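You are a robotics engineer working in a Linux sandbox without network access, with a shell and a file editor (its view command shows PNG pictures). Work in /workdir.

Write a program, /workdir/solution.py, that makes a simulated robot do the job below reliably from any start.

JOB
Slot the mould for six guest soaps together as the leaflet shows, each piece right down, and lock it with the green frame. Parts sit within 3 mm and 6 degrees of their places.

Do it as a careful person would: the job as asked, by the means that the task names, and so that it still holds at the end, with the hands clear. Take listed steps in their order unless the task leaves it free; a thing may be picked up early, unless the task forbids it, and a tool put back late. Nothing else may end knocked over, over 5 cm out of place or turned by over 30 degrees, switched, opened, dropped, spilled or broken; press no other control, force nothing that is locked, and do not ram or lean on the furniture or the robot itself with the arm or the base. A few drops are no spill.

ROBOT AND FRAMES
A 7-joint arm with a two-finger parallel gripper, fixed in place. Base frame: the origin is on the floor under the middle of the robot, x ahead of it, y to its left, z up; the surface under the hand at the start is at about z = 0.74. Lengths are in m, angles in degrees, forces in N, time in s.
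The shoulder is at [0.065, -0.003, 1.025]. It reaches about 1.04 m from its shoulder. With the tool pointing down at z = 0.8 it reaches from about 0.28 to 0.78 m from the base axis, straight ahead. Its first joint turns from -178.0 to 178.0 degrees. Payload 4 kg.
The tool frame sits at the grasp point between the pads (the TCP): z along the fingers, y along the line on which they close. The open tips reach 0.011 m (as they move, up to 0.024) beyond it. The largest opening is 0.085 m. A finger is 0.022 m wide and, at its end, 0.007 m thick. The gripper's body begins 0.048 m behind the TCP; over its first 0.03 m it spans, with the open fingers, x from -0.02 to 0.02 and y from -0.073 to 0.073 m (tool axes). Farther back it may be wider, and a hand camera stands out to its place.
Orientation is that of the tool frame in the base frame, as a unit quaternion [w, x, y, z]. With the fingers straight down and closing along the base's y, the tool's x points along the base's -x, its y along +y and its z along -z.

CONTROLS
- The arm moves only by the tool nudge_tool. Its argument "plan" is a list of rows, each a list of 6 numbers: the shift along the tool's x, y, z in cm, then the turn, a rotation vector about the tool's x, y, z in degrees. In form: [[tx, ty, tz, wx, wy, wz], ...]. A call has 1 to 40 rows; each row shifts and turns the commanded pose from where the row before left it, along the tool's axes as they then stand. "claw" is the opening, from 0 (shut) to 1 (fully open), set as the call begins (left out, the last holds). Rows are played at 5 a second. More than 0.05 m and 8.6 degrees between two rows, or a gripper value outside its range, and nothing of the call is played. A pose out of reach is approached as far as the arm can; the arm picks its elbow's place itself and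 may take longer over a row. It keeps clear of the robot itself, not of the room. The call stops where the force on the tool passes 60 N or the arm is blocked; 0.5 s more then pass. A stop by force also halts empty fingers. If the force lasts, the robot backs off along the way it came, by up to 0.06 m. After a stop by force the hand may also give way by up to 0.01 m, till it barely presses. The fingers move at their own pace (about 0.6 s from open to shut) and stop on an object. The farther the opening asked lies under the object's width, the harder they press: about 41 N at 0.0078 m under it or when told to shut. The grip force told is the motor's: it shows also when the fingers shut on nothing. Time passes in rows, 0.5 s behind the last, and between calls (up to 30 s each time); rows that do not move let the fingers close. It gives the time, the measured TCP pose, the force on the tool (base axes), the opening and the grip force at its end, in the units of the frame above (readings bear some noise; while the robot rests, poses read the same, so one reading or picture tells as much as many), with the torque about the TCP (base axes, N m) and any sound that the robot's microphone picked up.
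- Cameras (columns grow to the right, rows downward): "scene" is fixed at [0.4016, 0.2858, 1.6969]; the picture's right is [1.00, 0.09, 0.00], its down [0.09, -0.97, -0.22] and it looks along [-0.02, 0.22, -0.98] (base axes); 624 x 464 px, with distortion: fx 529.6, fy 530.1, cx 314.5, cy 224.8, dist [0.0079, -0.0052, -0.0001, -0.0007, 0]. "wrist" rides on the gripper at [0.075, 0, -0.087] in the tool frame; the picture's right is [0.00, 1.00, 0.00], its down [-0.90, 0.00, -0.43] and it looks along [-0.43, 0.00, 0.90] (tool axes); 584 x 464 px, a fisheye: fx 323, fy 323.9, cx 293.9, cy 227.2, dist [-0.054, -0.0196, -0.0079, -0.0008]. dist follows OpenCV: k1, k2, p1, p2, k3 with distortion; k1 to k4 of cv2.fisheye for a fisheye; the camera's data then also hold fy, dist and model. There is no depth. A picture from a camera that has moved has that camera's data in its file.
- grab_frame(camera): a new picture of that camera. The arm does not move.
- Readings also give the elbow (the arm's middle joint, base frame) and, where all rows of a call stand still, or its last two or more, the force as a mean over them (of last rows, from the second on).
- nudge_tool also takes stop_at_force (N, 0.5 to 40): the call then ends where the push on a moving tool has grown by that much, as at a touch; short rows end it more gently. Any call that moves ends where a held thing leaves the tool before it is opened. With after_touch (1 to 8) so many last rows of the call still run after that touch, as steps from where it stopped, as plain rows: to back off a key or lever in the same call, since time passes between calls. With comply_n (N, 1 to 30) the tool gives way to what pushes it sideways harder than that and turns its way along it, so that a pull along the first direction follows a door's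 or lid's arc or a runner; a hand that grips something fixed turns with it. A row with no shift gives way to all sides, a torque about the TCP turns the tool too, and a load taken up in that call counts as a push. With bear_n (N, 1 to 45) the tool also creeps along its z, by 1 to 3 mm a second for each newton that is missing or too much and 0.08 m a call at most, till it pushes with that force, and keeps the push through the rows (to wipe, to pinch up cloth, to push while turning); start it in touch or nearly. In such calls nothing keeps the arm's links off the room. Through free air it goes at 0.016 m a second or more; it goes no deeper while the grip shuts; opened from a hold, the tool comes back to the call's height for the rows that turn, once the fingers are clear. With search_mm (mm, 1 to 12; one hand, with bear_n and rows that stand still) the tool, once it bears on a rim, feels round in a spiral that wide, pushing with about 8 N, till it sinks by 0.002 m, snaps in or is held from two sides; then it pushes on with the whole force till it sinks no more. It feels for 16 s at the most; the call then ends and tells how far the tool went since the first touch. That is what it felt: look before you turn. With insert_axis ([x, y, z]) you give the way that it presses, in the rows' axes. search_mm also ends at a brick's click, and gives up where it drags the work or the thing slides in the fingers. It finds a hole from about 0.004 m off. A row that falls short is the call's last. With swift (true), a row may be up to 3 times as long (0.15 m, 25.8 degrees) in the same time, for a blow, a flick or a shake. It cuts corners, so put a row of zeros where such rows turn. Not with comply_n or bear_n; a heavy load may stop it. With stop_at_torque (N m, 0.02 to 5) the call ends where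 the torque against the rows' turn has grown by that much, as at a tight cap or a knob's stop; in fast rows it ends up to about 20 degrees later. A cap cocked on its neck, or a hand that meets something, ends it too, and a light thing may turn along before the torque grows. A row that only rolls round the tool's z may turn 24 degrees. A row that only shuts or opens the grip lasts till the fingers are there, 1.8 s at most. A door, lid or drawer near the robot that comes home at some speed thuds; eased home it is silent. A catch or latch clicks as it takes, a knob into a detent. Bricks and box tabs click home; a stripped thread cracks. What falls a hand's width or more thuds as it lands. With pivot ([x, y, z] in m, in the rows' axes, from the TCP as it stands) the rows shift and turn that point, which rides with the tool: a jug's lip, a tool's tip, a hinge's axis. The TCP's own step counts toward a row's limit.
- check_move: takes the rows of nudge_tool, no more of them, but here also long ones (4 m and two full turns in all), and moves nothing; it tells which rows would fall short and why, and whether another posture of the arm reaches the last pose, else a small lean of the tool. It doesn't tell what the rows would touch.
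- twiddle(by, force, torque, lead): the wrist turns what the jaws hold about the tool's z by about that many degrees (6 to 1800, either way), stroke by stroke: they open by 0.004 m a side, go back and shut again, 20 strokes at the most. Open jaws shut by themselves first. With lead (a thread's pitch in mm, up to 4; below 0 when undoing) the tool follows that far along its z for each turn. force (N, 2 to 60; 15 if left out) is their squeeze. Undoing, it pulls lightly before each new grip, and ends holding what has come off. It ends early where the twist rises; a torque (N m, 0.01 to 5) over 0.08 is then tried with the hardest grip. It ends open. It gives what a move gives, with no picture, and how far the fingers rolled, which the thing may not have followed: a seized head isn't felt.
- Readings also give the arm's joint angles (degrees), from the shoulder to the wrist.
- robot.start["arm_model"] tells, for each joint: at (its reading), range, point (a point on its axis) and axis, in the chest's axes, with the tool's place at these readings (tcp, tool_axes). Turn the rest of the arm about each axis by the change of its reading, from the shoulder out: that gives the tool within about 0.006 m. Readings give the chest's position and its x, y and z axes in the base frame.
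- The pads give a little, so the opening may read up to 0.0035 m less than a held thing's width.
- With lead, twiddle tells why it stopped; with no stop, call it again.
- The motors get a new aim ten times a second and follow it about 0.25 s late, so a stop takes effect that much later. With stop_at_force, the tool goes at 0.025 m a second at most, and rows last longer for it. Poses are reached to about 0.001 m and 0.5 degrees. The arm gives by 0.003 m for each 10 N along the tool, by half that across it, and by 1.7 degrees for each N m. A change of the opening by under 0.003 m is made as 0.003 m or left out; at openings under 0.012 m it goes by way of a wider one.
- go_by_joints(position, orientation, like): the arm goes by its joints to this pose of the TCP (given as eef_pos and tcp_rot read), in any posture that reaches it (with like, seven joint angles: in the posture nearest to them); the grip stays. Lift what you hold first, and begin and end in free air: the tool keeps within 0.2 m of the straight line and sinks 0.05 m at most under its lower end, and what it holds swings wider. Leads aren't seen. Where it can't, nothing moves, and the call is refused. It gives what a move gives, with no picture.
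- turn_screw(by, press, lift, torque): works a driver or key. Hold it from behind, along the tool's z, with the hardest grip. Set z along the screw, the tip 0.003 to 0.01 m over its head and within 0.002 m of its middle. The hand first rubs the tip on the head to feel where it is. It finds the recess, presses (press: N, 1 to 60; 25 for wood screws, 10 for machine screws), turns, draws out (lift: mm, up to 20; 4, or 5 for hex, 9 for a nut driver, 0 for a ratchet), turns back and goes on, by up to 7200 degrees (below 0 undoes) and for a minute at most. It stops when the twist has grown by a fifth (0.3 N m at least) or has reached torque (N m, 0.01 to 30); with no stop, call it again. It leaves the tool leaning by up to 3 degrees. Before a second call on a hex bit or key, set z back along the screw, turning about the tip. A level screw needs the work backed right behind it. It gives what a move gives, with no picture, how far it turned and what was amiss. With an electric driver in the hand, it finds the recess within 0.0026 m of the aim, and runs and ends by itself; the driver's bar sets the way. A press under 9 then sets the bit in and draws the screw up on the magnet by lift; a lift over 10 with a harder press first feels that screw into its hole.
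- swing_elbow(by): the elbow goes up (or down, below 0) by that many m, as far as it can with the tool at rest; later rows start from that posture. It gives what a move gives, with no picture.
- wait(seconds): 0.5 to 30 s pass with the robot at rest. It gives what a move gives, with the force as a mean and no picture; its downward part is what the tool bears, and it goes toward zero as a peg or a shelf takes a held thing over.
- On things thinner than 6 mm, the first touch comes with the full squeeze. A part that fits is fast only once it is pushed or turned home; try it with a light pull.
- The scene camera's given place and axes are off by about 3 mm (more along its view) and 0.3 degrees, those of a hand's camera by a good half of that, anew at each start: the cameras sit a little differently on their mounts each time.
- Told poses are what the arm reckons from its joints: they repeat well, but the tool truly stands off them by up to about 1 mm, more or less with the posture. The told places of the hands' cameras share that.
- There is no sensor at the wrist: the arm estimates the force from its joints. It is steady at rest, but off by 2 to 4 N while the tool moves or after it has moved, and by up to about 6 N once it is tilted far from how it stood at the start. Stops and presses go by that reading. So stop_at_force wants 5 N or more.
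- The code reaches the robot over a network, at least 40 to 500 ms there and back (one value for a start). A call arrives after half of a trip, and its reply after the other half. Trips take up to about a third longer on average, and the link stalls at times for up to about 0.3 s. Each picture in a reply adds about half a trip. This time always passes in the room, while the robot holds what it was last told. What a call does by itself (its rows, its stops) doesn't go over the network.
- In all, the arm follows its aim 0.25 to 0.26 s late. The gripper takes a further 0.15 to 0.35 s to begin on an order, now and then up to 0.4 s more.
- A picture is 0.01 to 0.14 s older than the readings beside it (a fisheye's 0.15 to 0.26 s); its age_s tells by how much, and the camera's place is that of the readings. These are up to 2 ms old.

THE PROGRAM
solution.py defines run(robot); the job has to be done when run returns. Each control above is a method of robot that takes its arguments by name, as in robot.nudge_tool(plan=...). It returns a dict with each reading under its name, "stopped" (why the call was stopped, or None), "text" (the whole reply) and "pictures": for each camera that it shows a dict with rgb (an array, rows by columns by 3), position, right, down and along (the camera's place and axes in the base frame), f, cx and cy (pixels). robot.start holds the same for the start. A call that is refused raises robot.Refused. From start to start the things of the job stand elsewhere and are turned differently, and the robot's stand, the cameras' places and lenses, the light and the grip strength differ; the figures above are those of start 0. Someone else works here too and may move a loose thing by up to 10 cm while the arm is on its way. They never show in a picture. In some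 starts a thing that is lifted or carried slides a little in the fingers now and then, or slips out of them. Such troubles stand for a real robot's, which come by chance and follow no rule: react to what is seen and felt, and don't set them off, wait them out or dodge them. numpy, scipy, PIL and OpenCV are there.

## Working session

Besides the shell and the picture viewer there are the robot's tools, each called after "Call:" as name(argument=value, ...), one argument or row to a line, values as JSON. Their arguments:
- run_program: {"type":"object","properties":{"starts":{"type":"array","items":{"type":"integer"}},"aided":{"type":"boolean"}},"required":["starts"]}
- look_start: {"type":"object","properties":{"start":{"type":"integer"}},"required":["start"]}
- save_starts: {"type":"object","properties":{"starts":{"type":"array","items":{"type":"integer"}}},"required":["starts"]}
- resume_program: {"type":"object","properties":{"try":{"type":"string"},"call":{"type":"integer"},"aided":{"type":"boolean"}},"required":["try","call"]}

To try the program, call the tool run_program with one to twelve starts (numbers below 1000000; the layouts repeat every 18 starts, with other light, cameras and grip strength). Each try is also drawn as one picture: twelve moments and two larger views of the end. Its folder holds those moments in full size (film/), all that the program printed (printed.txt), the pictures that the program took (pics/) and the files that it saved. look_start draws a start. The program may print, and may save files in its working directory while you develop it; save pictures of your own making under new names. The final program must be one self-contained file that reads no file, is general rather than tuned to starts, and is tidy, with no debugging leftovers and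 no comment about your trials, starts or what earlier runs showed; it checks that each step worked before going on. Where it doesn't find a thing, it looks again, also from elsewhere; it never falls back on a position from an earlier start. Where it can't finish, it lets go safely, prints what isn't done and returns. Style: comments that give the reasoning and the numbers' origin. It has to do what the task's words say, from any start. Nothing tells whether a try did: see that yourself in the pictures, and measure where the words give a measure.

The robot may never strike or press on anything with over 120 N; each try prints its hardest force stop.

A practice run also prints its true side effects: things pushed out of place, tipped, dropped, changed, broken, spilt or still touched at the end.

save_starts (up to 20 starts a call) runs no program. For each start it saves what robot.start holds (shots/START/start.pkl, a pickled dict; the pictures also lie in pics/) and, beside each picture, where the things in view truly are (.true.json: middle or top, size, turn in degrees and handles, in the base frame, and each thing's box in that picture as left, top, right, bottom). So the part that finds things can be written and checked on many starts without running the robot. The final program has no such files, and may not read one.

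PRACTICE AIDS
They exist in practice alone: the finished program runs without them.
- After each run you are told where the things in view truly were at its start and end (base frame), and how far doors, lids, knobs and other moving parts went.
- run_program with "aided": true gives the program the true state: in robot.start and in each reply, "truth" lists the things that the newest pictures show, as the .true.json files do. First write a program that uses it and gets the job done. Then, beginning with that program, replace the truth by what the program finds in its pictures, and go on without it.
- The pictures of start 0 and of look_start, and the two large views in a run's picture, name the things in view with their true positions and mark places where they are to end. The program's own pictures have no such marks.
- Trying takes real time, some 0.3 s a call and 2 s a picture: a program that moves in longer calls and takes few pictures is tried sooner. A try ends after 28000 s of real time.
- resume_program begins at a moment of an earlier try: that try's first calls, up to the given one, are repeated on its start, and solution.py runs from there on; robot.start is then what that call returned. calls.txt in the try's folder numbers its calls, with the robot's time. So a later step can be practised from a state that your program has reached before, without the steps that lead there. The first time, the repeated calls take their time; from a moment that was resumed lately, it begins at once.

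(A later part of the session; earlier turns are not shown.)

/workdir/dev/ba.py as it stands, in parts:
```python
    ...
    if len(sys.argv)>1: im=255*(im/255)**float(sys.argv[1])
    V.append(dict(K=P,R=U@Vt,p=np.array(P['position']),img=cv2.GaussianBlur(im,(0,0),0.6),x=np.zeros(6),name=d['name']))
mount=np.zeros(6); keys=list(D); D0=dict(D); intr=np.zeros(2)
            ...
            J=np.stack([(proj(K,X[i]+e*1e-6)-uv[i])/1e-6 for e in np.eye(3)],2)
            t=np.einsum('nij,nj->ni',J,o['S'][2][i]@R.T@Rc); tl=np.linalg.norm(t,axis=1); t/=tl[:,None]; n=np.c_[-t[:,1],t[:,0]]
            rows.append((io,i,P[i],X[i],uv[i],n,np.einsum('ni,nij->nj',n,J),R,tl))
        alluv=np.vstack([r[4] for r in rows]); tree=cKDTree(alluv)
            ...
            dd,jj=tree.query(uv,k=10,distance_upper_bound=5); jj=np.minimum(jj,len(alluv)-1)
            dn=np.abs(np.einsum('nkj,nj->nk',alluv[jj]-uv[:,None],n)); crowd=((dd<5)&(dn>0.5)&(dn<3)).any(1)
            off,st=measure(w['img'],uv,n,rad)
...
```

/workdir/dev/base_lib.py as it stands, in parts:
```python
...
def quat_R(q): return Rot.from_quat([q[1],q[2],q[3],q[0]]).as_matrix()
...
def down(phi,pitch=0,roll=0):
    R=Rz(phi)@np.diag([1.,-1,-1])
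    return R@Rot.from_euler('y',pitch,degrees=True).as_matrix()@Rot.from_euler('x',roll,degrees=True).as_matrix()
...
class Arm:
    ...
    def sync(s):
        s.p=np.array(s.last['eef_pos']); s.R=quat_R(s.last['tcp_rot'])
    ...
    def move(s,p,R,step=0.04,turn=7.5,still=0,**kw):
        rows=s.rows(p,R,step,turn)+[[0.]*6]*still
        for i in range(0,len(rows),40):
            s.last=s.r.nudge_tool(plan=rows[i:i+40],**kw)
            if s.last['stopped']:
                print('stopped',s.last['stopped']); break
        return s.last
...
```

View /workdir/pics/a.png

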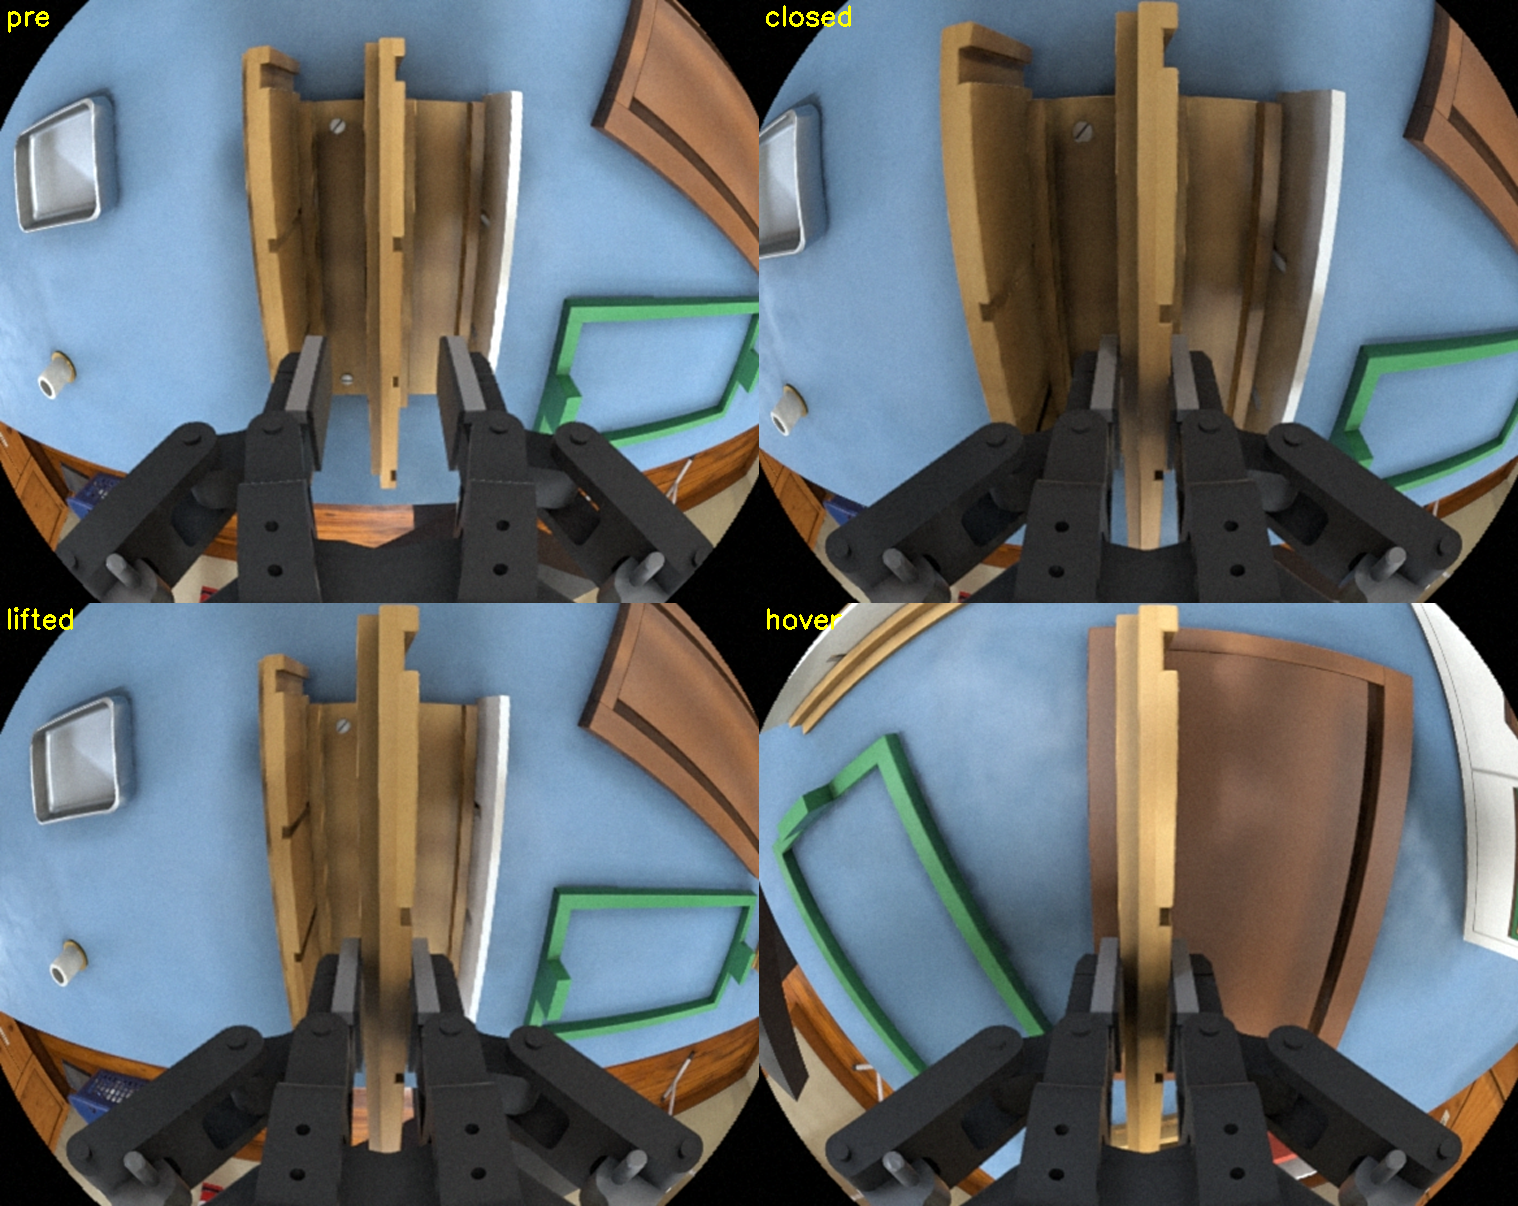

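```bash
cd /workdir; cat > dev/p1_model.py <<'EOF'
import cv2
import numpy as np
from scipy.spatial import cKDTree
from scipy.spatial.transform import Rotation

MM = 0.001
DEG = np.pi / 180
TABLE_Z = 0.74


# ---------------------------------------------------------------- poses

def pose(x=0.0, y=0.0, z=0.0, yaw=0.0, pitch=0.0, roll=0.0):
    """A 4x4 pose from metres and degrees."""
    T = np.eye(4)
    T[:3, :3] = Rotation.from_euler("ZYX", [yaw, pitch, roll], degrees=True).as_matrix()
    T[:3, 3] = x, y, z
    return T


def twist(v):
    """A 4x4 pose from a shift and a rotation vector."""
    T = np.eye(4)
    T[:3, :3] = Rotation.from_rotvec(v[3:]).as_matrix()
    T[:3, 3] = v[:3]
    return T


def gap(A, B):
    """Shift and rotation vector that lead from pose A to pose B, in A's axes."""
    D = inv(A) @ B
    return np.r_[D[:3, 3], Rotation.from_matrix(D[:3, :3]).as_rotvec()]


def inv(T):
    return np.linalg.inv(T)


def apply(T, points):
    return points @ T[:3, :3].T + T[:3, 3]


def heading(T):
    return np.degrees(np.arctan2(T[1, 0], T[0, 0]))


def wrap(degrees):
    return (degrees + 180.0) % 360.0 - 180.0


def raised(T, dz):
    return pose(z=dz) @ T


def spread(x, y, z, roll, pitch, yaw):
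    """Standard deviations of a pose, given in mm and degrees."""
    return np.array([x * MM, y * MM, z * MM, roll * DEG, pitch * DEG, yaw * DEG])


# ---------------------------------------------------------------- the parts

def inside(points, boxes):
    return ((points[:, None] > boxes[:, 0]) & (points[:, None] < boxes[:, 1])).all(2).any(1)


def hidden(eye, points, boxes):
    """Which points have one of the boxes between them and the eye."""
    ray = points - eye
    ray = np.where(np.abs(ray) < 1e-9, 1e-9, ray)[:, None]
    a = (boxes[:, 0] + 0.02 * MM - eye) / ray
    b = (boxes[:, 1] - 0.02 * MM - eye) / ray
    enter, leave = np.minimum(a, b).max(2), np.maximum(a, b).min(2)
    return ((enter < leave) & (enter < 1) & (leave > 0)).any(1)


class Shape:
    """A union of boxes (x0, x1, y0, y1, z0, z1 in mm), with points strewn along its outer edges.

    The origin lies in the middle of the underside; x runs along the part, z points up.
    """

    def __init__(self, name, boxes):
        self.name = name
        self.boxes = np.sort(np.reshape(boxes, (-1, 3, 2)), axis=2).transpose(0, 2, 1) * MM
        self.low, self.high = self.boxes[:, 0].min(0), self.boxes[:, 1].max(0)
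        points, ways = [], []
        for low, high in self.boxes:
            for along in range(3):
                b, c = np.eye(3)[(along + 1) % 3], np.eye(3)[(along + 2) % 3]
                length = high[along] - low[along]
                # Short edges get closer points: they alone fix a plate along its length.
                count = int(np.clip(length / (1.0 * MM), 2, max(8, length / (3.0 * MM))))
                margin = min(1.0 * MM, 0.35 * length)
                steps = np.linspace(margin, length - margin, count)[:, None] * np.eye(3)[along]
                for corner in (0 * b, b, c, b + c):
                    line = low + corner * (high - low) + steps
                    # Round an outer edge, exactly one of the four quarters is solid.
                    solid = sum(inside(line + (i * b + j * c) * 0.05 * MM, self.boxes).astype(int)
                                for i in (1, -1) for j in (1, -1))
                    points.append(line[solid == 1])
                    ways.append(np.tile(np.eye(3)[along], ((solid == 1).sum(), 1)))
        self.points, self.ways = np.vstack(points), np.vstack(ways)


def both(make):
    return make(1) + make(-1)


def rails(half_length, channels):
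    return [(-half_length, half_length, y + s * half, y + s * (half + 5), 6, 18)
            for y, half in channels for s in (1, -1)]


BASE = Shape("base", [(-109.8, 109.8, -67.8, 67.8, 0, 8), (-100.8, 100.8, -41.8, 41.8, 8, 16)]
             + both(lambda s: [(-109.8, 109.8, s * 51.1, s * 67.8, 8, 16),
                               (s * 100.8, s * 109.8, -51.1, 51.1, 8, 16)]))
SIDE = Shape("side", [(-99.8, 99.8, -3.85, 0.85, 0, 55), (-99.8, 99.8, -8.9, -3.85, 39, 45),
                      (-26.3, 26.3, 0.85, 3.85, 0, 55)]
             + both(lambda s: [(s * 31.7, s * 84.3, 0.85, 3.85, 0, 55),
                               (s * 93.7, s * 99.8, 0.85, 3.85, 0, 55)]))
END = Shape("end", [(-44.7, 44.7, -3.8, 3.8, 0, 47)])
SHORT = Shape("short divider", [(-44.7, 44.7, -1.95, 1.95, 0, 23)]
              + both(lambda s: [(s * 2.7, s * 44.7, -1.95, 1.95, 23, 47)]))
LONG = Shape("long divider", [(-84.2, 84.2, -1.95, 1.95, 24.5, 47), (-26.2, 26.2, -1.95, 1.95, 0, 24.5)]
             + both(lambda s: [(s * 31.7, s * 84.2, -1.95, 1.95, 0, 24.5)]))
FRAME = Shape("frame", both(lambda s: [(-110.7, 110.7, s * 51.5, s * 60.8, 0, 12),
                                       (s * 101.1, s * 110.7, -51.5, 51.5, 0, 12),
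                                       (s * 101.1, s * 110.7, -16, 16, 12, 34)]))
LONG_RACK = Shape("rack of the long parts", [(-80, 80, -60, 60, 0, 6)]
                  + rails(80, [(-44, 5), (0, 5), (44, 3)]))
SHORT_RACK = Shape("rack of the short parts", [(-105, 105, -36, 36, 0, 6)]
                   + rails(105, [(-23, 5), (23, 3)]))


class Body:
    """A thing with a pose, relative to its parent: another body, HAND, or None for the room."""

    def __init__(self, shape, local, parent=None):
        self.shape, self.local, self.parent = shape, local, parent

    def world(self, tool=None):
        if self.parent is None:
            return self.local
        if self.parent is HAND:
            return tool @ self.local
        return self.parent.world(tool) @ self.local

    def chain(self):
        return [self] + (self.parent.chain() if isinstance(self.parent, Body) else [])

    def held(self):
        return self.chain()[-1].parent is HAND


HAND = "hand"
EOF
cat > dev/p2_vision.py <<'EOF'


# ---------------------------------------------------------------- seeing

# The hand camera's told place in the tool frame; its view leans 25.5 degrees towards the fingers.
CAMERA = pose(0.075, 0, -0.087, pitch=-25.5) @ pose(yaw=90)


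def finger_reach(opening):
    """How far the tips stand beyond the TCP: 24 mm shut, 11 mm open, on the links' arc."""
    return 0.024 - 0.013 * (opening / 0.085) ** 2


def hand_boxes(opening):
    """Generous boxes round the fingers, their links and the gripper's body, in the tool frame."""
    y, tip = opening / 2 / MM, finger_reach(opening) / MM + 1.5
    boxes = [(-40, 40, -45, 45, -140, -62)] + both(lambda s: [
        (-13, 13, s * (y - 1.2), s * (y + 16), tip - 45, tip),
        (-22, 22, s * (y - 1.2), s * (y + 32), -90, tip - 38),
        (-22, 22, s * y, s * 75, -90, tip - 55)])
    return np.sort(np.reshape(boxes, (-1, 3, 2)), axis=2).transpose(0, 2, 1) * MM


class View:
    """One picture with its camera."""

    def __init__(self, picture, opening=0.085):
        self.lens = picture
        self.rgb = np.asarray(picture["rgb"], np.float32) / 255
        self.on_hand = picture.get("model") == "fisheye"
        self.opening = opening
        self.told = np.eye(4)
        axes = np.c_[picture["right"], picture["down"], picture["along"]]
        self.told[:3, :3] = Rotation.from_matrix(axes).as_matrix()
        self.told[:3, 3] = picture["position"]
        self.tool = self.told @ inv(CAMERA) if self.on_hand else None
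        # Blur mixes light, not grey levels: only with the gamma undone does an edge stay in its place.
        self.light = cv2.GaussianBlur(self.rgb ** 2.2, (0, 0), 0.6)

    def project(self, points):
        """Pixels of points given in the camera's axes."""
        lens, k = self.lens, self.lens["dist"]
        x, y, z = points.T
        if self.on_hand:
            r = np.hypot(x, y) + 1e-12
            a = np.arctan2(r, z)
            scale = a * (1 + k[0] * a ** 2 + k[1] * a ** 4 + k[2] * a ** 6 + k[3] * a ** 8) / r
            u, v = x * scale, y * scale
        else:
            x, y = x / np.maximum(z, 1e-3), y / np.maximum(z, 1e-3)
            r2 = np.minimum(x * x + y * y, 2.0)
            scale = 1 + k[0] * r2 + k[1] * r2 ** 2 + k[4] * r2 ** 3
            u = x * scale + 2 * k[2] * x * y + k[3] * (r2 + 2 * x * x)
            v = y * scale + 2 * k[3] * x * y + k[2] * (r2 + 2 * y * y)
        return np.c_[lens["f"] * u + lens["cx"], lens["fy"] * v + lens["cy"]]

    def covers(self, points, pixels):
        """Which points fall within the picture; the fisheye's round field ends at about 57 degrees."""
        rows, columns = self.rgb.shape[:2]
        ahead = points[:, 2] > np.cos(57 * DEG) * np.linalg.norm(points, axis=1)
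        return ahead & (pixels > 3).all(1) & (pixels < [columns - 4, rows - 4]).all(1)

    def profiles(self, pixels, normals, radius):
        """Light along each edge's normal, in quarter pixels, averaged over 3 pixels of the edge."""
        steps = np.arange(-radius - 1.5, radius + 1.51, 0.25)
        across = pixels[:, None] + steps[:, None] * normals[:, None]
        along = np.c_[-normals[:, 1], normals[:, 0]][:, None]
        total = 0
        for side in (-1, 0, 1):
            at = (across + side * along).astype(np.float32)
            total = total + cv2.remap(self.light, at[..., 0], at[..., 1], cv2.INTER_CUBIC,
                                      borderMode=cv2.BORDER_REPLICATE)
        return steps[3:-3], np.maximum(total / 3, 0)

    def edges(self, pixels, normals, radius):
        """Offsets along the normals, and at each the slope of the light and the contrast in grey levels."""
        steps, light = self.profiles(pixels, normals, radius)
        grey = 255 * light ** (1 / 2.2)
        slope = np.linalg.norm(light[:, 6:] - light[:, :-6], axis=2)
        contrast = np.linalg.norm(grey[:, 6:] - grey[:, :-6], axis=2) / 1.5
        return steps, slope, contrast

    def nearest_edges(self, pixels, normals, radius):
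        """For each point, the offset in pixels to the most likely edge and that edge's contrast."""
        steps, slope, contrast = self.edges(pixels, normals, radius)
        peak = np.zeros(slope.shape, bool)
        peak[:, 2:-2] = (slope[:, 2:-2] >= slope[:, 1:-3]) & (slope[:, 2:-2] > slope[:, 3:-1])
        merit = peak * contrast * np.exp(-0.5 * (steps / radius) ** 2)
        row, best = np.arange(len(merit)), np.clip(merit.argmax(1), 2, len(steps) - 3)
        a, b, c = slope[row, best - 2], slope[row, best], slope[row, best + 2]
        offset = steps[best] + 0.5 * np.clip(0.5 * (a - c) / np.minimum(a - 2 * b + c, -1e-9), -1, 1)
        return offset, np.where(merit.max(1) > 0, contrast[row, best], 0)


class Outline:
    """The edge points of one body that a view should show."""

    def __init__(self, body, index, view, camera):
        self.body = body
        place = inv(camera) @ body.world(view.tool)
        self.points = apply(place, body.shape.points[index])
        self.pixels = view.project(self.points)
        slopes = np.stack([(view.project(self.points + 1e-6 * e) - self.pixels) / 1e-6 for e in np.eye(3)], 2)
        tangents = np.einsum("nij,nj->ni", slopes, body.shape.ways[index] @ place[:3, :3].T)
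        length = np.linalg.norm(tangents, axis=1) + 1e-9
        self.normals = np.c_[-tangents[:, 1], tangents[:, 0]] / length[:, None]
        self.pull = np.einsum("ni,nij->nj", self.normals, slopes)
        # An edge seen end-on tells nothing, and one on the underside is blurred by its own shadow.
        self.weight = np.clip(length / np.linalg.norm(self.pull, axis=1) / 0.5, 0, 1) ** 2
        if not body.held():
            self.weight *= np.where(body.shape.points[index, 2] < 0.1 * MM, 0.2, 1)

    def jacobian(self, frame):
        """Pixels that the points move along their normals per twist of a frame (given in camera axes)."""
        pull = self.pull @ frame[:3, :3]
        return np.c_[pull, np.cross(apply(inv(frame), self.points), pull)]


class Scene:
    """What is known of the things, and the fitting of their edges to pictures."""

    def __init__(self):
        self.bodies = []
        self.mount = np.zeros(6)

    def camera(self, view):
        return view.told @ twist(self.mount) if view.on_hand else view.told

    def present(self, view):
        return [b for b in self.bodies if view.on_hand or not b.held()]

    def visible(self, view, camera, points):
        """Which points of the room are in the picture and behind neither the hand nor a known thing."""
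        seen = apply(inv(camera), points)
        index = np.flatnonzero(view.covers(seen, view.project(seen)))
        screens = [(b.world(view.tool), b.shape.boxes) for b in self.present(view)]
        if view.on_hand:
            screens.append((view.tool, hand_boxes(view.opening)))
        for place, boxes in screens:
            back = inv(place)
            eye, there = apply(back, camera[:3, 3]), apply(back, points[index])
            hull = np.array([[boxes[:, 0].min(0), boxes[:, 1].max(0)]])
            near = np.flatnonzero(hidden(eye, there, hull))
            index = np.delete(index, near[hidden(eye, there[near], boxes)])
        return index

    def outlines(self, view, camera):
        found = []
        for body in self.present(view):
            index = self.visible(view, camera, apply(body.world(view.tool), body.shape.points))
            if len(index):
                found.append(Outline(body, index, view, camera))
        if found:
            # Two edges less than 3 pixels apart merge in the blur and pull each other off.
            every = np.vstack([o.pixels for o in found])
            tree = cKDTree(every)
            for o in found:
                distance, other = tree.query(o.pixels, k=12, distance_upper_bound=5)
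                apart = every[np.minimum(other, len(every) - 1)] - o.pixels[:, None]
                across = np.abs(np.einsum("nkj,nj->nk", apart, o.normals))
                along = np.sqrt(np.maximum((apart ** 2).sum(2) - across ** 2, 0))
                crowded = ((distance < 5) & (across > 0.5) & (across < 3) & (along > 1.5)).any(1)
                o.weight = o.weight * np.where(crowded, 0.1, 1)
        return found

    def fit(self, views, free, radii=(4, 3, 2, 1.5, 1.5), mount=None, slack=None):
        """Move the free bodies till their edges lie on those of the pictures.

        free maps a body to its spread, or to (spread, expected pose). With mount, the hand camera's
        seat is fitted too; with slack, each picture may have been taken that far from where it is told.
        """
        bodies = list(free)
        sigma = [free[b][0] if isinstance(free[b], tuple) else free[b] for b in bodies]
        expected = [free[b][1] if isinstance(free[b], tuple) else b.local for b in bodies]
        fixed = np.full(6, 1e-9)
        sigma += [fixed if mount is None else mount] + [fixed if slack is None else slack] * len(views)
        stiffness = np.concatenate(sigma) ** -2.0
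        slips = np.zeros((len(views), 6))
        seat = 6 * len(bodies)
        for radius in radii:
            off = np.concatenate([gap(e, b.local) for e, b in zip(expected, bodies)]
                                 + [self.mount * (mount is not None), slips.ravel()])
            normal, pull = np.diag(stiffness), -stiffness * off
            for n, view in enumerate(views):
                shift = view.tool @ twist(slips[n]) @ inv(view.tool) if view.on_hand else np.eye(4)
                camera = shift @ self.camera(view)
                for o in self.outlines(view, camera):
                    movers = [b for b in o.body.chain() if b in free]
                    if not movers:
                        continue
                    offset, contrast = view.nearest_edges(o.pixels, o.normals, radius)
                    # Edge places are good to about half a pixel; faint and far-off ones count less.
                    weight = o.weight * np.clip((contrast - 3) / 12, 0, 1) ** 2
                    weight = weight / (1 + (offset / (0.3 * radius)) ** 2) / 0.5 ** 2
                    J = np.zeros((len(offset), len(off)))
                    for b in movers:
                        at = 6 * bodies.index(b)
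                        J[:, at:at + 6] = o.jacobian(inv(camera) @ b.world(view.tool))
                    if view.on_hand:
                        J[:, seat:seat + 6] = -o.jacobian(np.eye(4))
                        J[:, seat + 6 * n + 6:seat + 6 * n + 12] = -o.jacobian(inv(CAMERA))
                    normal += J.T @ (J * weight[:, None])
                    pull += J.T @ (weight * offset)
            step = np.linalg.solve(normal, pull).reshape(-1, 6)
            for b, s in zip(bodies, step):
                b.local = b.local @ twist(s)
            self.mount = self.mount + step[len(bodies)]
            slips += step[len(bodies) + 1:]
        return slips

    def match(self, view, bodies):
        """The share of these bodies' edges that the picture shows within a pixel, and how many were due."""
        hits = due = 0.0
        for o in self.outlines(view, self.camera(view)):
            if o.body in bodies:
                offset, contrast = view.nearest_edges(o.pixels, o.normals, 2)
                hits += (o.weight * (np.abs(offset) < 1) * np.clip((contrast - 3) / 6, 0, 1)).sum()
                due += o.weight.sum()
        return hits / max(due, 1e-9), due

    def search(self, view, body, reach, turn):
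        """Try all shifts up to reach and turns up to turn of a body (with what it carries); take the best."""
        camera = self.camera(view)
        mine = [o for o in self.outlines(view, camera) if body in o.body.chain()]
        if not mine:
            return
        frame = inv(camera) @ body.world(view.tool)
        J = np.vstack([o.jacobian(frame)[:, [0, 1, 5]] for o in mine])
        weight = np.concatenate([o.weight for o in mine])
        limits = np.array([reach, reach, turn * DEG])
        radius = int(np.clip((np.abs(J) @ limits).max(), 4, 60))
        steps, _, contrast = view.edges(np.vstack([o.pixels for o in mine]),
                                        np.vstack([o.normals for o in mine]), radius)
        merit = weight[:, None] * np.tanh(contrast / 20)
        # The grid is so fine that most points move by 1.5 pixels at the most from node to node.
        counts = np.clip(np.percentile(np.abs(J), 90, axis=0) * limits / 1.5, 1, 16).astype(int)
        grid = np.stack(np.meshgrid(*[np.linspace(-m, m, 2 * c + 1) for m, c in zip(limits, counts)]), -1)
        grid = grid.reshape(-1, 3).astype(np.float32)
        score = np.zeros(len(grid))
        for j, m in zip(J.astype(np.float32), merit):
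            score += m[np.clip(np.rint((grid @ j - steps[0]) * 4).astype(int), 0, len(steps) - 1)]
        x, y, yaw = grid[score.argmax()]
        body.local = body.local @ pose(x, y, yaw=yaw / DEG)
EOF
cat > dev/dbg.py <<'EOF'
import json,pickle,glob,os
np.set_printoptions(suppress=True,precision=2,linewidth=160)
def mmdeg(v): return np.r_[v[:3]*1e3,np.degrees(v[3:])]
def load_view(path,opening=0.085):
    d=json.load(open(path[:-4]+'.json')); d={k:(np.array(v) if isinstance(v,list) else v) for k,v in d.items()}
    d['rgb']=cv2.imread(path)[:,:,::-1]; return View(d,opening)
def overlay(sc,view,k=2):
    vis=cv2.resize((view.rgb[:,:,::-1]*255).astype('u1'),None,fx=k,fy=k,interpolation=cv2.INTER_CUBIC)
    for o in sc.outlines(view,sc.camera(view)):
        off,c=view.nearest_edges(o.pixels,o.normals,2)
        for a,f,cc,w in zip(o.pixels,off,c,o.weight):
            col=(255,80,0) if w<0.15 else (0,255,255) if cc<6 else (0,255,0) if abs(f)<0.7 else (0,0,255)
            cv2.circle(vis,tuple(np.round(((a+0.5)*k-0.5)*8).astype(int)),8,col,-1,cv2.LINE_AA,3)
    return vis
EOF
cat > dev/t1.py <<'EOF'
for f in ('p1_model','p2_vision','dbg'): exec(open(f'/workdir/dev/{f}.py').read())
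import time
fs=sorted(glob.glob('runs/005_start9/pics/*wrist.png'))[4:]
V=[load_view(f,0.0128) for f in fs]
sc=Scene(); sc.mount=np.r_[-0.67e-3,0,.26e-3,np.radians([-.09,.03,-.11])]
base=Body(BASE,pose(.52,.385,.74,-66.3)); side=Body(SIDE,pose(0,-0.0025,0.055,yaw=180,roll=180),HAND); sc.bodies=[base,side]
t=time.time(); sc.search(V[0],base,0.005,2); sc.search(V[0],side,0.003,1); print(time.time()-t)
sc.fit(V[:1],{base:spread(5,5,1,.2,.2,3),side:spread(3,3,1,.3,1,1)}); print(time.time()-t)
print(sc.match(V[0],[base]),sc.match(V[0],[side]),mmdeg(gap(pose(0,-0.0025,0.055,yaw=180,roll=180),side.local)))
cv2.imwrite('pics/a.png',overlay(sc,V[0]))
rows=[[0]*6,[0]*6]+[[0,0,0,0,0,.1]]*5+[[0,0,0,0,0,-.1]]*6+[[.2,0,0,0,0,0]]*3+[[-.2,0,0,0,0,0]]*4+[[0,.2,0,0,0,0]]*3+[[0,-.2,0,0,0,0]]*4+[[0,0,2,0,0,0]]*3+[[0,0,-2,0,0,0]]*3
cum=np.cumsum(rows,0); B0=base.local.copy(); S0=side.local.copy()
for v,c in zip(V,cum):
    base.local=B0.copy(); sc.fit([v],{base:spread(5,5,3,.03,.03,3),side:(spread(3,3,1,.3,1,1),S0)})
    vis=B0@inv(base.local)@v.tool
    print(c[[0,1,2,5]],'told',mmdeg(gap(V[0].tool,v.tool))[[0,1,2,5]],'seen',mmdeg(gap(V[0].tool,vis))[[0,1,2,5]],'hand',mmdeg(gap(S0,side.local)))
EOF
python3 dev/t1.py
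```

```text
0.04857277870178223
0.12021136283874512
(np.float64(0.7884507657702974), np.float64(307.19999999999993)) (np.float64(0.7894644034647389), np.float64(246.03478870264527)) [ 3.53 -3.   -2.   -0.29 -2.86 -0.17]
[0. 0. 0. 0.] told [-0.  0.  0.  0.] seen [-0.01 -0.02 -0.03 -0.  ] hand [ 0.11 -0.01 -0.1  -0.01 -0.36  0.03]
[0. 0. 0. 0.] told [-0.01 -0.01  0.09  0.  ] seen [-0.04 -0.03  0.1  -0.01] hand [ 0.02 -0.01 -0.47  0.04 -0.47  0.02]
[0.  0.  0.  0.1] told [-0.01 -0.01  0.09  0.  ] seen [-0.01 -0.03  0.11 -0.01] hand [ 0.06 -0.   -0.2   0.06 -0.36 -0.07]
[0.  0.  0.  0.2] told [-0.01 -0.01  0.09  0.  ] seen [-0.01  0.01  0.14 -0.02] hand [ 0.01  0.01  0.08  0.08  0.   -0.12]
[0.  0.  0.  0.3] told [-1.62 -0.58  0.43  0.49] seen [-1.31 -0.65  0.33  0.48] hand [-0.72  0.01 -1.35  0.12  0.44 -0.18]
[0.  0.  0.  0.4] told [-1.63 -0.62  0.52  0.49] seen [-1.3  -0.61  0.41  0.47] hand [-0.69  0.08 -1.19  0.13  0.55 -0.16]
[0.  0.  0.  0.5] told [-1.63 -0.6   0.52  0.49] seen [-1.32 -0.61  0.35  0.47] hand [-0.81  0.08 -1.34  0.11  0.65 -0.16]
[0.  0.  0.  0.4] told [-1.63 -0.61  0.52  0.49] seen [-1.28 -0.62  0.36  0.48] hand [-0.75  0.06 -1.27  0.14  0.56 -0.21]
[0.  0.  0.  0.3] told [-1.63 -0.61  0.52  0.49] seen [-1.35 -0.62  0.37  0.47] hand [-0.78  0.08 -1.11  0.1   0.76 -0.18]
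[0.  0.  0.  0.2] told [-1.63 -0.61  0.52  0.49] seen [-1.34 -0.65  0.31  0.47] hand [-0.73  0.07 -1.45  0.12  0.42 -0.16]
[0.  0.  0.  0.1] told [-1.53 -0.42  0.51 -0.03] seen [-1.35 -0.63  0.55 -0.03] hand [-0.43  0.06 -1.59  0.12 -0.34 -0.21]
[0. 0. 0. 0.] told [-1.54 -0.42  0.51 -0.03] seen [-1.35 -0.64  0.53 -0.04] hand [-0.45  0.11 -1.71  0.15 -0.38 -0.17]
[ 0.   0.   0.  -0.1] told [-1.53 -0.41  0.51 -0.04] seen [-1.36 -0.64  0.52 -0.04] hand [-0.41  0.1  -1.55  0.11 -0.36 -0.16]
[ 0.2  0.   0.  -0.1] told [-1.54 -0.41  0.51 -0.04] seen [-1.36 -0.67  0.5  -0.04] hand [-0.34  0.1  -1.52  0.08 -0.46 -0.15]
[ 0.4  0.   0.  -0.1] told [-0.01  0.07 -0.28 -0.  ] seen [-0.02 -0.08 -0.37 -0.04] hand [ 0.05  0.01 -0.03  0.01 -0.18 -0.14]
[ 0.6  0.   0.  -0.1] told [-0.01  0.08 -0.07 -0.  ] seen [-0.08 -0.1   0.01 -0.03] hand [ 0.08  0.14  0.23  0.15 -0.07 -0.15]
[ 0.4  0.   0.  -0.1] told [-0.    0.09 -0.07 -0.  ] seen [-0.03 -0.05  0.02 -0.01] hand [ 0.19  0.19  0.65  0.17  0.02 -0.14]
[ 0.2  0.   0.  -0.1] told [-0.01  0.09 -0.07 -0.  ] seen [-0.04 -0.09  0.01 -0.02] hand [ 0.1   0.18  0.49  0.16  0.07 -0.15]
[ 0.   0.   0.  -0.1] told [-0.01  0.09 -0.07 -0.  ] seen [-0.11 -0.11 -0.06 -0.04] hand [ 0.17  0.22  0.61  0.18 -0.   -0.14]
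[-0.2  0.   0.  -0.1] told [-1.31 -0.45  0.01 -0.01] seen [-1.39 -0.59  0.13 -0.01] hand [-0.33  0.22 -1.16  0.13 -0.22 -0.14]
[-0.2  0.2  0.  -0.1] told [-1.28 -0.56  0.2  -0.01] seen [-1.4  -0.72  0.13 -0.04] hand [-0.37  0.22 -1.49  0.13 -0.38 -0.14]
[-0.2  0.4  0.  -0.1] told [-1.04  0.33  0.58 -0.02] seen [-1.07  0.16  0.44 -0.02] hand [-0.07  0.23  1.44  0.16  0.98 -0.12]
[-0.2  0.6  0.  -0.1] told [-1.07  0.44  0.39 -0.02] seen [-0.97  0.2   0.29  0.01] hand [-0.1   0.21  1.64  0.16  1.2  -0.15]
[-0.2  0.4  0.  -0.1] told [-1.08  0.44  0.48 -0.03] seen [-0.98  0.2   0.35 -0.  ] hand [-0.03  0.19  1.7   0.13  1.07 -0.14]
[-0.2  0.2  0.  -0.1] told [-1.08  0.44  0.48 -0.03] seen [-1.02  0.16  0.29 -0.01] hand [-0.13  0.22  1.44  0.18  1.16 -0.13]
[-0.2  0.   0.  -0.1] told [-1.03  0.34  0.49 -0.02] seen [-0.97  0.14  0.27 -0.  ] hand [-0.02  0.22  1.79  0.14  1.09 -0.13]
[-0.2 -0.2  0.  -0.1] told [-1.49 -0.71  0.62 -0.02] seen [-1.37 -0.68  0.55 -0.04] hand [-0.34  0.23 -1.1   0.1  -0.23 -0.09]
[-0.2 -0.2  2.  -0.1] told [-1.34 -0.58  2.22 -0.01] seen [-1.35 -0.66  1.95 -0.03] hand [-0.44  0.2  -0.64  0.13  0.35 -0.15]
[-0.2 -0.2  4.  -0.1] told [-1.16 -0.08  3.8  -0.01] seen [-1.26 -0.36  3.74 -0.01] hand [-0.21  0.29  1.08  0.14  1.07 -0.06]
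[-0.2 -0.2  6.  -0.1] told [-1.56 -0.39  6.61 -0.01] seen [-1.32 -0.58  6.68 -0.02] hand [-0.07  0.24  1.76  0.15  1.24 -0.1 ]
[-0.2 -0.2  4.  -0.1] told [-1.27 -0.2   4.23 -0.01] seen [-1.22 -0.04  3.91 -0.05] hand [-0.01  0.21  2.08  0.15  1.32 -0.12]
[-0.2 -0.2  2.  -0.1] told [-1.41 -0.17  2.52 -0.02] seen [-1.19 -0.21  2.29 -0.03] hand [-0.19  0.25  1.02  0.15  1.05 -0.12]
[-0.2 -0.2  0.  -0.1] told [-1.44 -0.6   0.32 -0.03] seen [-1.41 -0.75  0.25 -0.05] hand [-0.46  0.23 -1.64  0.14 -0.36 -0.12]
```

View /workdir/pics/a.png

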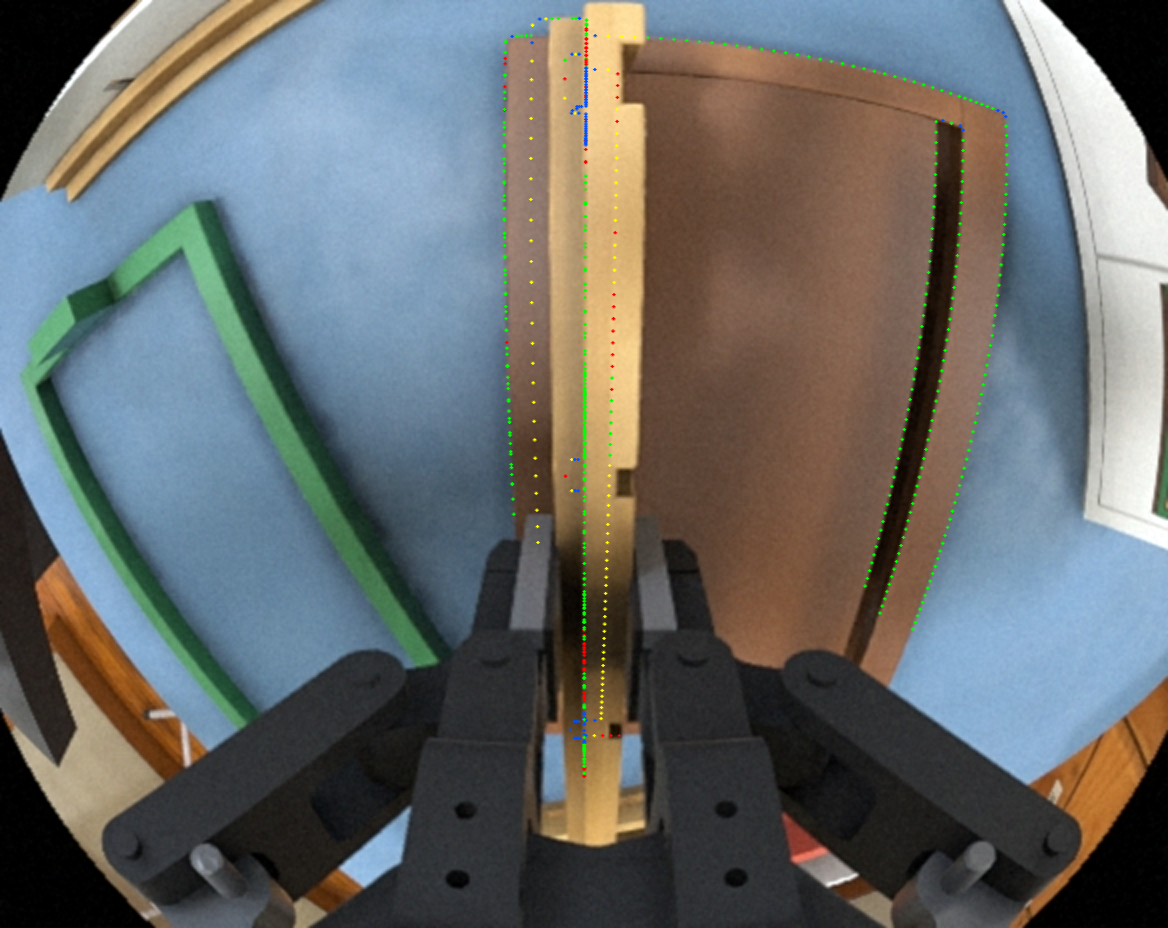

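```bash
cd /workdir; cat dev/base_lib.py > solution.py; cat >> solution.py <<'EOF'
def run(robot):
    np.set_printoptions(suppress=True,precision=2,linewidth=150)
    A=Arm(robot)
    def go(p,R,**kw):
        A.sync(); return A.move(p,R,**kw)
    R=down(114); p=np.array([0.52,0.40,0.82])
    go(p+[0,0,.1],R,claw=0.2); go(p,R); go(p,R)
    out={}
    p0=np.array(A.last['eef_pos']); R0=quat_R(A.last['tcp_rot']); cum=np.zeros(6)
    def do(tag,rows,**kw):
        nonlocal cum
        r=robot.nudge_tool(plan=[[float(x) for x in w] for w in rows],**kw)
        cum=cum+np.sum(rows,0)*[10,10,10,1,1,1]
        m=np.r_[R0.T@(np.array(r['eef_pos'])-p0)*1000,np.degrees(Rot.from_matrix(R0.T@quat_R(r['tcp_rot'])).as_rotvec())]
        out.setdefault(tag,[]).append((cum.copy(),m,r['joint angles'],r['wrist_force'],r['clock']))
    e=np.eye(6)
    for tag,k,st in (('x',0,.03),('y',1,.03),('yaw',5,.12),('z',2,.05)):
        for s in [1]*12+[-1]*12: do(tag,[e[k]*st*s])
    for i in range(4): do('wait',[e[0]*0]*10)
    rng=np.random.default_rng(0)
    for tag,a,n in (('diag',np.array([.4,.4,.8,0,0,2]),2),('vert',np.array([0,0,1.,0,0,0]),2),('diagslow',np.array([.4,.4,.8,0,0,2]),8),('diagfast',np.array([.4,.4,.8,0,0,2]),1)):
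        for i in range(12):
            d=np.r_[rng.normal(0,.04,2),0,0,0,rng.normal(0,.15)]
            do(tag,[-a+d,a*0,a*0]+[a/n]*n)
    pickle.dump(out,open('out.pkl','wb'))
EOF
```

```text
(no output)
```

Call:
run_program(
  starts=[9],
)

```text
start 9: the program ran to its end; ended at 202 s after 151 calls; force stops 0; side effects: none; picture: runs/006_start9/film.png
truly, at the start (base frame, m): mould base middle [0.519, 0.385, 0.748], turned -66.0 degrees; mould side middle [0.253, 0.51, 0.773], turned -135.0 degrees; mould side middle [0.285, 0.479, 0.773], turned -135.0 degrees; mould end middle [0.52, 0.157, 0.769], turned -45.0 degrees; mould end middle [0.607, 0.243, 0.769], turned -45.0 degrees; short divider middle [0.553, 0.124, 0.769], turned -45.0 degrees; short divider middle [0.639, 0.211, 0.769], turned -45.0 degrees; long divider middle [0.317, 0.446, 0.77], turned 45.0 degrees; clamping frame middle [0.377, 0.272, 0.757], turned -45.0 degrees; new wick middle [0.049, 0.601, 0.756], turned -45.0 degrees; scrap tray middle [0.198, 0.665, 0.751], turned -45.0 degrees
truly, at the end (base frame, m): mould base middle [0.519, 0.385, 0.748], turned -66.0 degrees; mould side middle [0.253, 0.51, 0.773], turned -135.0 degrees; mould side middle [0.285, 0.479, 0.773], turned -135.0 degrees; mould end middle [0.52, 0.157, 0.769], turned -45.0 degrees; mould end middle [0.607, 0.243, 0.769], turned -45.0 degrees; short divider middle [0.553, 0.124, 0.769], turned -45.0 degrees; short divider middle [0.639, 0.211, 0.769], turned -45.0 degrees; long divider middle [0.317, 0.446, 0.77], turned 45.0 degrees; clamping frame middle [0.377, 0.272, 0.757], turned -45.0 degrees; leaflet middle [0.593, 0.638, 0.873], turned -45.0 degrees; scrap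 tray middle [0.198, 0.665, 0.751], turned -45.0 degrees
```

```bash
cd /workdir; python3 -c "
import pickle,numpy as np,glob
np.set_printoptions(suppress=True,precision=1,linewidth=200)
o=pickle.load(open(sorted(glob.glob('runs/*/out.pkl'))[-1],'rb'))
for t,k in (('x',0),('y',1),('yaw',5),('z',2),('wait',0)):
    c=np.array([a[0] for a in o[t]]);m=np.array([a[1] for a in o[t]])
    print(t,'cmd',c[:,k]);
    for j in (0,1,2,5): print('    m',j,m[:,j])
for t in list(o)[5:]:
    c=np.array([a[0] for a in o[t]]);m=np.array([a[1] for a in o[t]]); e=m-c
    print(t)
    for j in (0,1,2,5): print('    e',j,e[:,j],round(e[:,j].std(),2))
print(np.array([a[2] for a in o['x']])[:13])
"
```

```text
x cmd [ 0.3  0.6  0.9  1.2  1.5  1.8  2.1  2.4  2.7  3.   3.3  3.6  3.3  3.   2.7  2.4  2.1  1.8  1.5  1.2  0.9  0.6  0.3 -0. ]
    m 0 [-0.1  0.   0.   1.   0.9  0.9  0.9  1.8  2.2  2.1  3.2  3.2  3.2  3.2  2.   2.1  2.1  1.   1.2  0.9  0.8  0.   0.2  0.2]
    m 1 [-0.1 -0.1 -0.1 -0.5 -0.5 -0.5 -0.5 -0.8  0.4  0.  -0.3 -0.3 -0.3 -0.3  0.1  0.   0.   0.4  0.3 -0.5 -0.5 -0.1 -0.1 -0.1]
    m 2 [ 0.1 -0.  -0.   0.   0.   0.   0.   0.  -0.3 -0.3 -0.3 -0.4 -0.3 -0.3 -0.5 -0.5 -0.5 -0.4 -0.4 -0.5 -0.1 -0.1 -0.1 -0.1]
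    m 5 [-0. -0. -0. -0. -0. -0. -0. -0. -0. -0. -0. -0. -0. -0. -0. -0. -0. -0. -0. -0. -0. -0. -0. -0.]
y cmd [ 0.3  0.6  0.9  1.2  1.5  1.8  2.1  2.4  2.7  3.   3.3  3.6  3.3  3.   2.7  2.4  2.1  1.8  1.5  1.2  0.9  0.6  0.3 -0. ]
    m 0 [ 0.1  0.1 -0.8 -0.8 -0.7 -0.6 -0.4 -0.4 -0.4 -0.5 -0.3 -0.3 -0.3 -0.3 -0.1 -0.1 -0.2 -0.2 -0.4 -0.4 -0.4 -0.9 -0.9 -1. ]
    m 1 [-0.1 -0.1  1.3  1.2  1.2  1.1  2.1  2.1  2.1  2.1  3.1  3.1  3.1  3.1  2.2  2.2  2.3  2.3  1.   1.   1.  -0.1  0.1  0.1]
    m 2 [-0.1 -0.1 -0.3 -0.2 -0.2 -0.2 -0.2 -0.2 -0.2 -0.2 -0.2 -0.2 -0.2 -0.2 -0.1  0.   0.   0.  -0.1 -0.1  0.  -0.1 -0.2 -0.2]
    m 5 [-0. -0. -0. -0. -0. -0. -0. -0. -0. -0. -0. -0. -0. -0. -0. -0. -0. -0. -0. -0. -0. -0. -0. -0.]
yaw cmd [0.1 0.2 0.4 0.5 0.6 0.7 0.8 1.  1.1 1.2 1.3 1.4 1.3 1.2 1.1 1.  0.8 0.7 0.6 0.5 0.4 0.2 0.1 0. ]
    m 0 [-1.  -1.  -1.  -0.  -0.1 -0.1 -0.1 -0.1 -0.1 -0.1 -0.1 -0.1 -0.1 -0.  -0.1 -0.1 -0.1 -0.1 -0.1 -0.1 -0.1 -0.1 -0.1 -0. ]
    m 1 [ 0.   0.1  0.1 -0.2 -0.2 -0.1 -0.1 -0.1 -0.2 -0.2 -0.1 -0.1 -0.2 -0.2 -0.1 -0.2 -0.1 -0.2 -0.2 -0.1 -0.1 -0.2 -0.2 -0.2]
    m 2 [-0.2 -0.2 -0.2 -0.1 -0.1 -0.1 -0.1 -0.1 -0.1 -0.1 -0.1 -0.1 -0.1 -0.  -0.2 -0.1 -0.1 -0.1 -0.1 -0.2 -0.1 -0.2 -0.1 -0.2]
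    m 5 [-0.  -0.  -0.   0.5  0.5  0.5  0.5  1.   1.   1.   1.   1.6  1.6  1.   1.   1.   1.   1.   0.5  0.5  0.5  0.5 -0.  -0. ]
z cmd [0.5 1.  1.5 2.  2.5 3.  3.5 4.  4.5 5.  5.5 6.  5.5 5.  4.5 4.  3.5 3.  2.5 2.  1.5 1.  0.5 0. ]
    m 0 [-0.  -0.9 -0.9 -1.  -0.9 -0.7 -0.8 -0.8 -0.7 -0.7 -0.9 -0.9 -0.9 -0.9 -0.9 -0.8 -0.9 -0.9 -0.9 -0.9 -0.9 -0.6 -0.6 -0.7]
    m 1 [-0.2  0.1  0.1  0.2  0.3  0.1  0.1  0.1  0.1  0.1  0.2  0.1  0.1  0.2  0.2  0.1  0.2  0.3  0.3 -0.1 -0.1  0.1  0.1  0.1]
    m 2 [-0.2  0.9  0.8  1.8  1.7  2.7  3.6  3.6  4.4  4.4  5.5  5.5  5.5  4.5  4.7  3.6  3.7  2.3  2.4  1.7  1.8  0.7  0.7 -0.5]
    m 5 [-0. -0. -0. -0. -0. -0. -0. -0. -0. -0. -0. -0. -0. -0. -0. -0. -0. -0. -0. -0. -0. -0. -0. -0.]
wait cmd [-0. -0. -0. -0.]
    m 0 [-0.7 -0.7 -0.8 -0.7]
    m 1 [0.1 0.1 0.1 0.1]
    m 2 [-0.5 -0.5 -0.5 -0.5]
    m 5 [-0. -0. -0. -0.]
diag
    e 0 [-0.3 -0.2  0.2 -0.2 -0.1 -0.3  0.2  0.3  0.8  1.2  0.2  0.7] 0.46
    e 1 [ 0.1 -0.1 -0.5 -0.2 -0.4 -0.3 -1.3 -1.1 -0.7 -1.2 -1.3 -1.5] 0.51
    e 2 [-0.8 -0.4 -0.2 -0.5 -0.  -0.3 -0.5  0.4  0.2 -0.3  0.2  0.1] 0.34
    e 5 [-0.1 -0.1 -0.1 -0.3 -0.3 -0.3 -0.3 -0.1 -0.2 -0.2 -0.2 -0.1] 0.09
vert
    e 0 [ 0.8  0.2  0.6  1.4  0.8  1.  -0.   0.8  0.5  1.   0.4  0.2] 0.39
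    e 1 [-2.1 -1.6 -1.6 -1.4 -1.4 -2.2 -2.  -1.1 -1.5 -1.8 -2.2 -2.2] 0.36
    e 2 [ 0.2  0.3 -0.   0.2 -0.2  0.3  0.2 -0.4 -0.3 -0.2  0.1  0.4] 0.25
    e 5 [-0.2 -0.4  0.1 -0.2 -0.2 -0.3 -0.4 -0.3 -0.1 -0.1 -0.2 -0.3] 0.14
diagslow
    e 0 [0.8 0.9 0.7 0.4 0.6 1.2 0.5 1.  1.1 1.3 1.3 1.3] 0.31
    e 1 [-1.7 -1.2 -2.  -2.5 -1.8 -2.5 -2.3 -2.1 -2.8 -2.5 -2.6 -3. ] 0.49
    e 2 [ 0.1 -0.3 -0.5  0.2 -0.3 -0.1 -0.3  0.2 -0.  -0.1 -0.  -0.1] 0.21
    e 5 [ 0.1 -0.  -0.1 -0.2 -0.1 -0.1 -0.  -0.4 -0.4 -0.  -0.1  0.1] 0.15
diagfast
    e 0 [0.9 1.3 1.8 1.8 2.  2.5 2.5 2.6 2.7 2.6 2.8 2.7] 0.59
    e 1 [-3.1 -2.7 -2.9 -3.3 -3.7 -3.3 -4.4 -4.  -4.  -3.8 -4.4 -4.6] 0.6
    e 2 [-0.3 -0.1 -0.5 -0.2 -0.4  0.3  0.1  0.3 -0.3 -0.2 -1.4 -0.1] 0.43
    e 5 [ 0.  -0.  -0.3 -0.2 -0.2 -0.2 -0.5 -0.3 -0.3 -0.  -0.1 -0.1] 0.14
[[ 49.   52.9  17.2  67.2 -15.5  61.8  83. ]
 [ 49.   52.9  17.2  67.2 -15.5  61.8  83. ]
 [ 49.   52.9  17.2  67.2 -15.5  61.8  83. ]
 [ 49.1  52.9  17.2  67.2 -15.5  61.8  82.9]
 [ 49.1  52.9  17.2  67.2 -15.5  61.8  82.9]
 [ 49.1  52.9  17.2  67.2 -15.5  61.8  82.9]
 [ 49.1  52.9  17.2  67.2 -15.5  61.8  82.9]
 [ 49.2  52.9  17.2  67.2 -15.4  61.8  82.8]
 [ 49.1  53.   17.2  66.9 -15.4  62.   82.7]
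 [ 49.1  52.9  17.2  67.  -15.4  62.   82.7]
 [ 49.2  52.9  17.2  67.  -15.4  62.   82.6]
 [ 49.2  52.9  17.2  67.  -15.4  62.   82.6]
 [ 49.2  52.9  17.2  67.  -15.4  62.   82.6]]
```

```bash
cd /workdir; cat dev/base_lib.py > solution.py; cat >> solution.py <<'EOF'
def run(robot):
    A=Arm(robot)
    def go(p,R,**kw):
        A.sync(); return A.move(p,R,**kw)
    R=down(60); p=np.array([0.58,0.10,0.86])
    go([0.45,0.3,0.95],down(120),claw=0.2);go(p+[0,0,.1],R); go(p,R); go(p,R)
    out={}
    p0=np.array(A.last['eef_pos']); R0=quat_R(A.last['tcp_rot']); cum=np.zeros(6)
    def do(tag,rows,**kw):
        nonlocal cum
        r=robot.nudge_tool(plan=[[float(x) for x in w] for w in rows],**kw)
        cum=cum+np.sum(rows,0)*[10,10,10,1,1,1]
        m=np.r_[R0.T@(np.array(r['eef_pos'])-p0)*1000,np.degrees(Rot.from_matrix(R0.T@quat_R(r['tcp_rot'])).as_rotvec())]
        out.setdefault(tag,[]).append((cum.copy(),m,r['eef_pos'],r['tcp_rot'],r['wrist_force']))
    e=np.eye(6)
    for tag,k,st in (('x',0,.03),('roll',3,.15),('pitch',4,.15)):
        for s in [1]*12+[-1]*12: do(tag,[e[k]*st*s])
    rng=np.random.default_rng(0)
    for i in range(16):
        d=np.r_[rng.normal(0,.1,2),0,0,0,0]
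        do('up',[d-e[2]*1.6]); do('a',[e[2]*1.0]); do('b',[e[2]*.2]*3)
    for i in range(12):
        d=np.r_[rng.normal(0,.1,2),0,0,0,0]
        do('up2',[d-e[2]*1.6]); do('a2',[e[2]*1.0]); do('b2',[e[2]*.2]*3,stop_at_force=8)
    pickle.dump(out,open('out.pkl','wb'))
EOF
```

```text
(no output)
```

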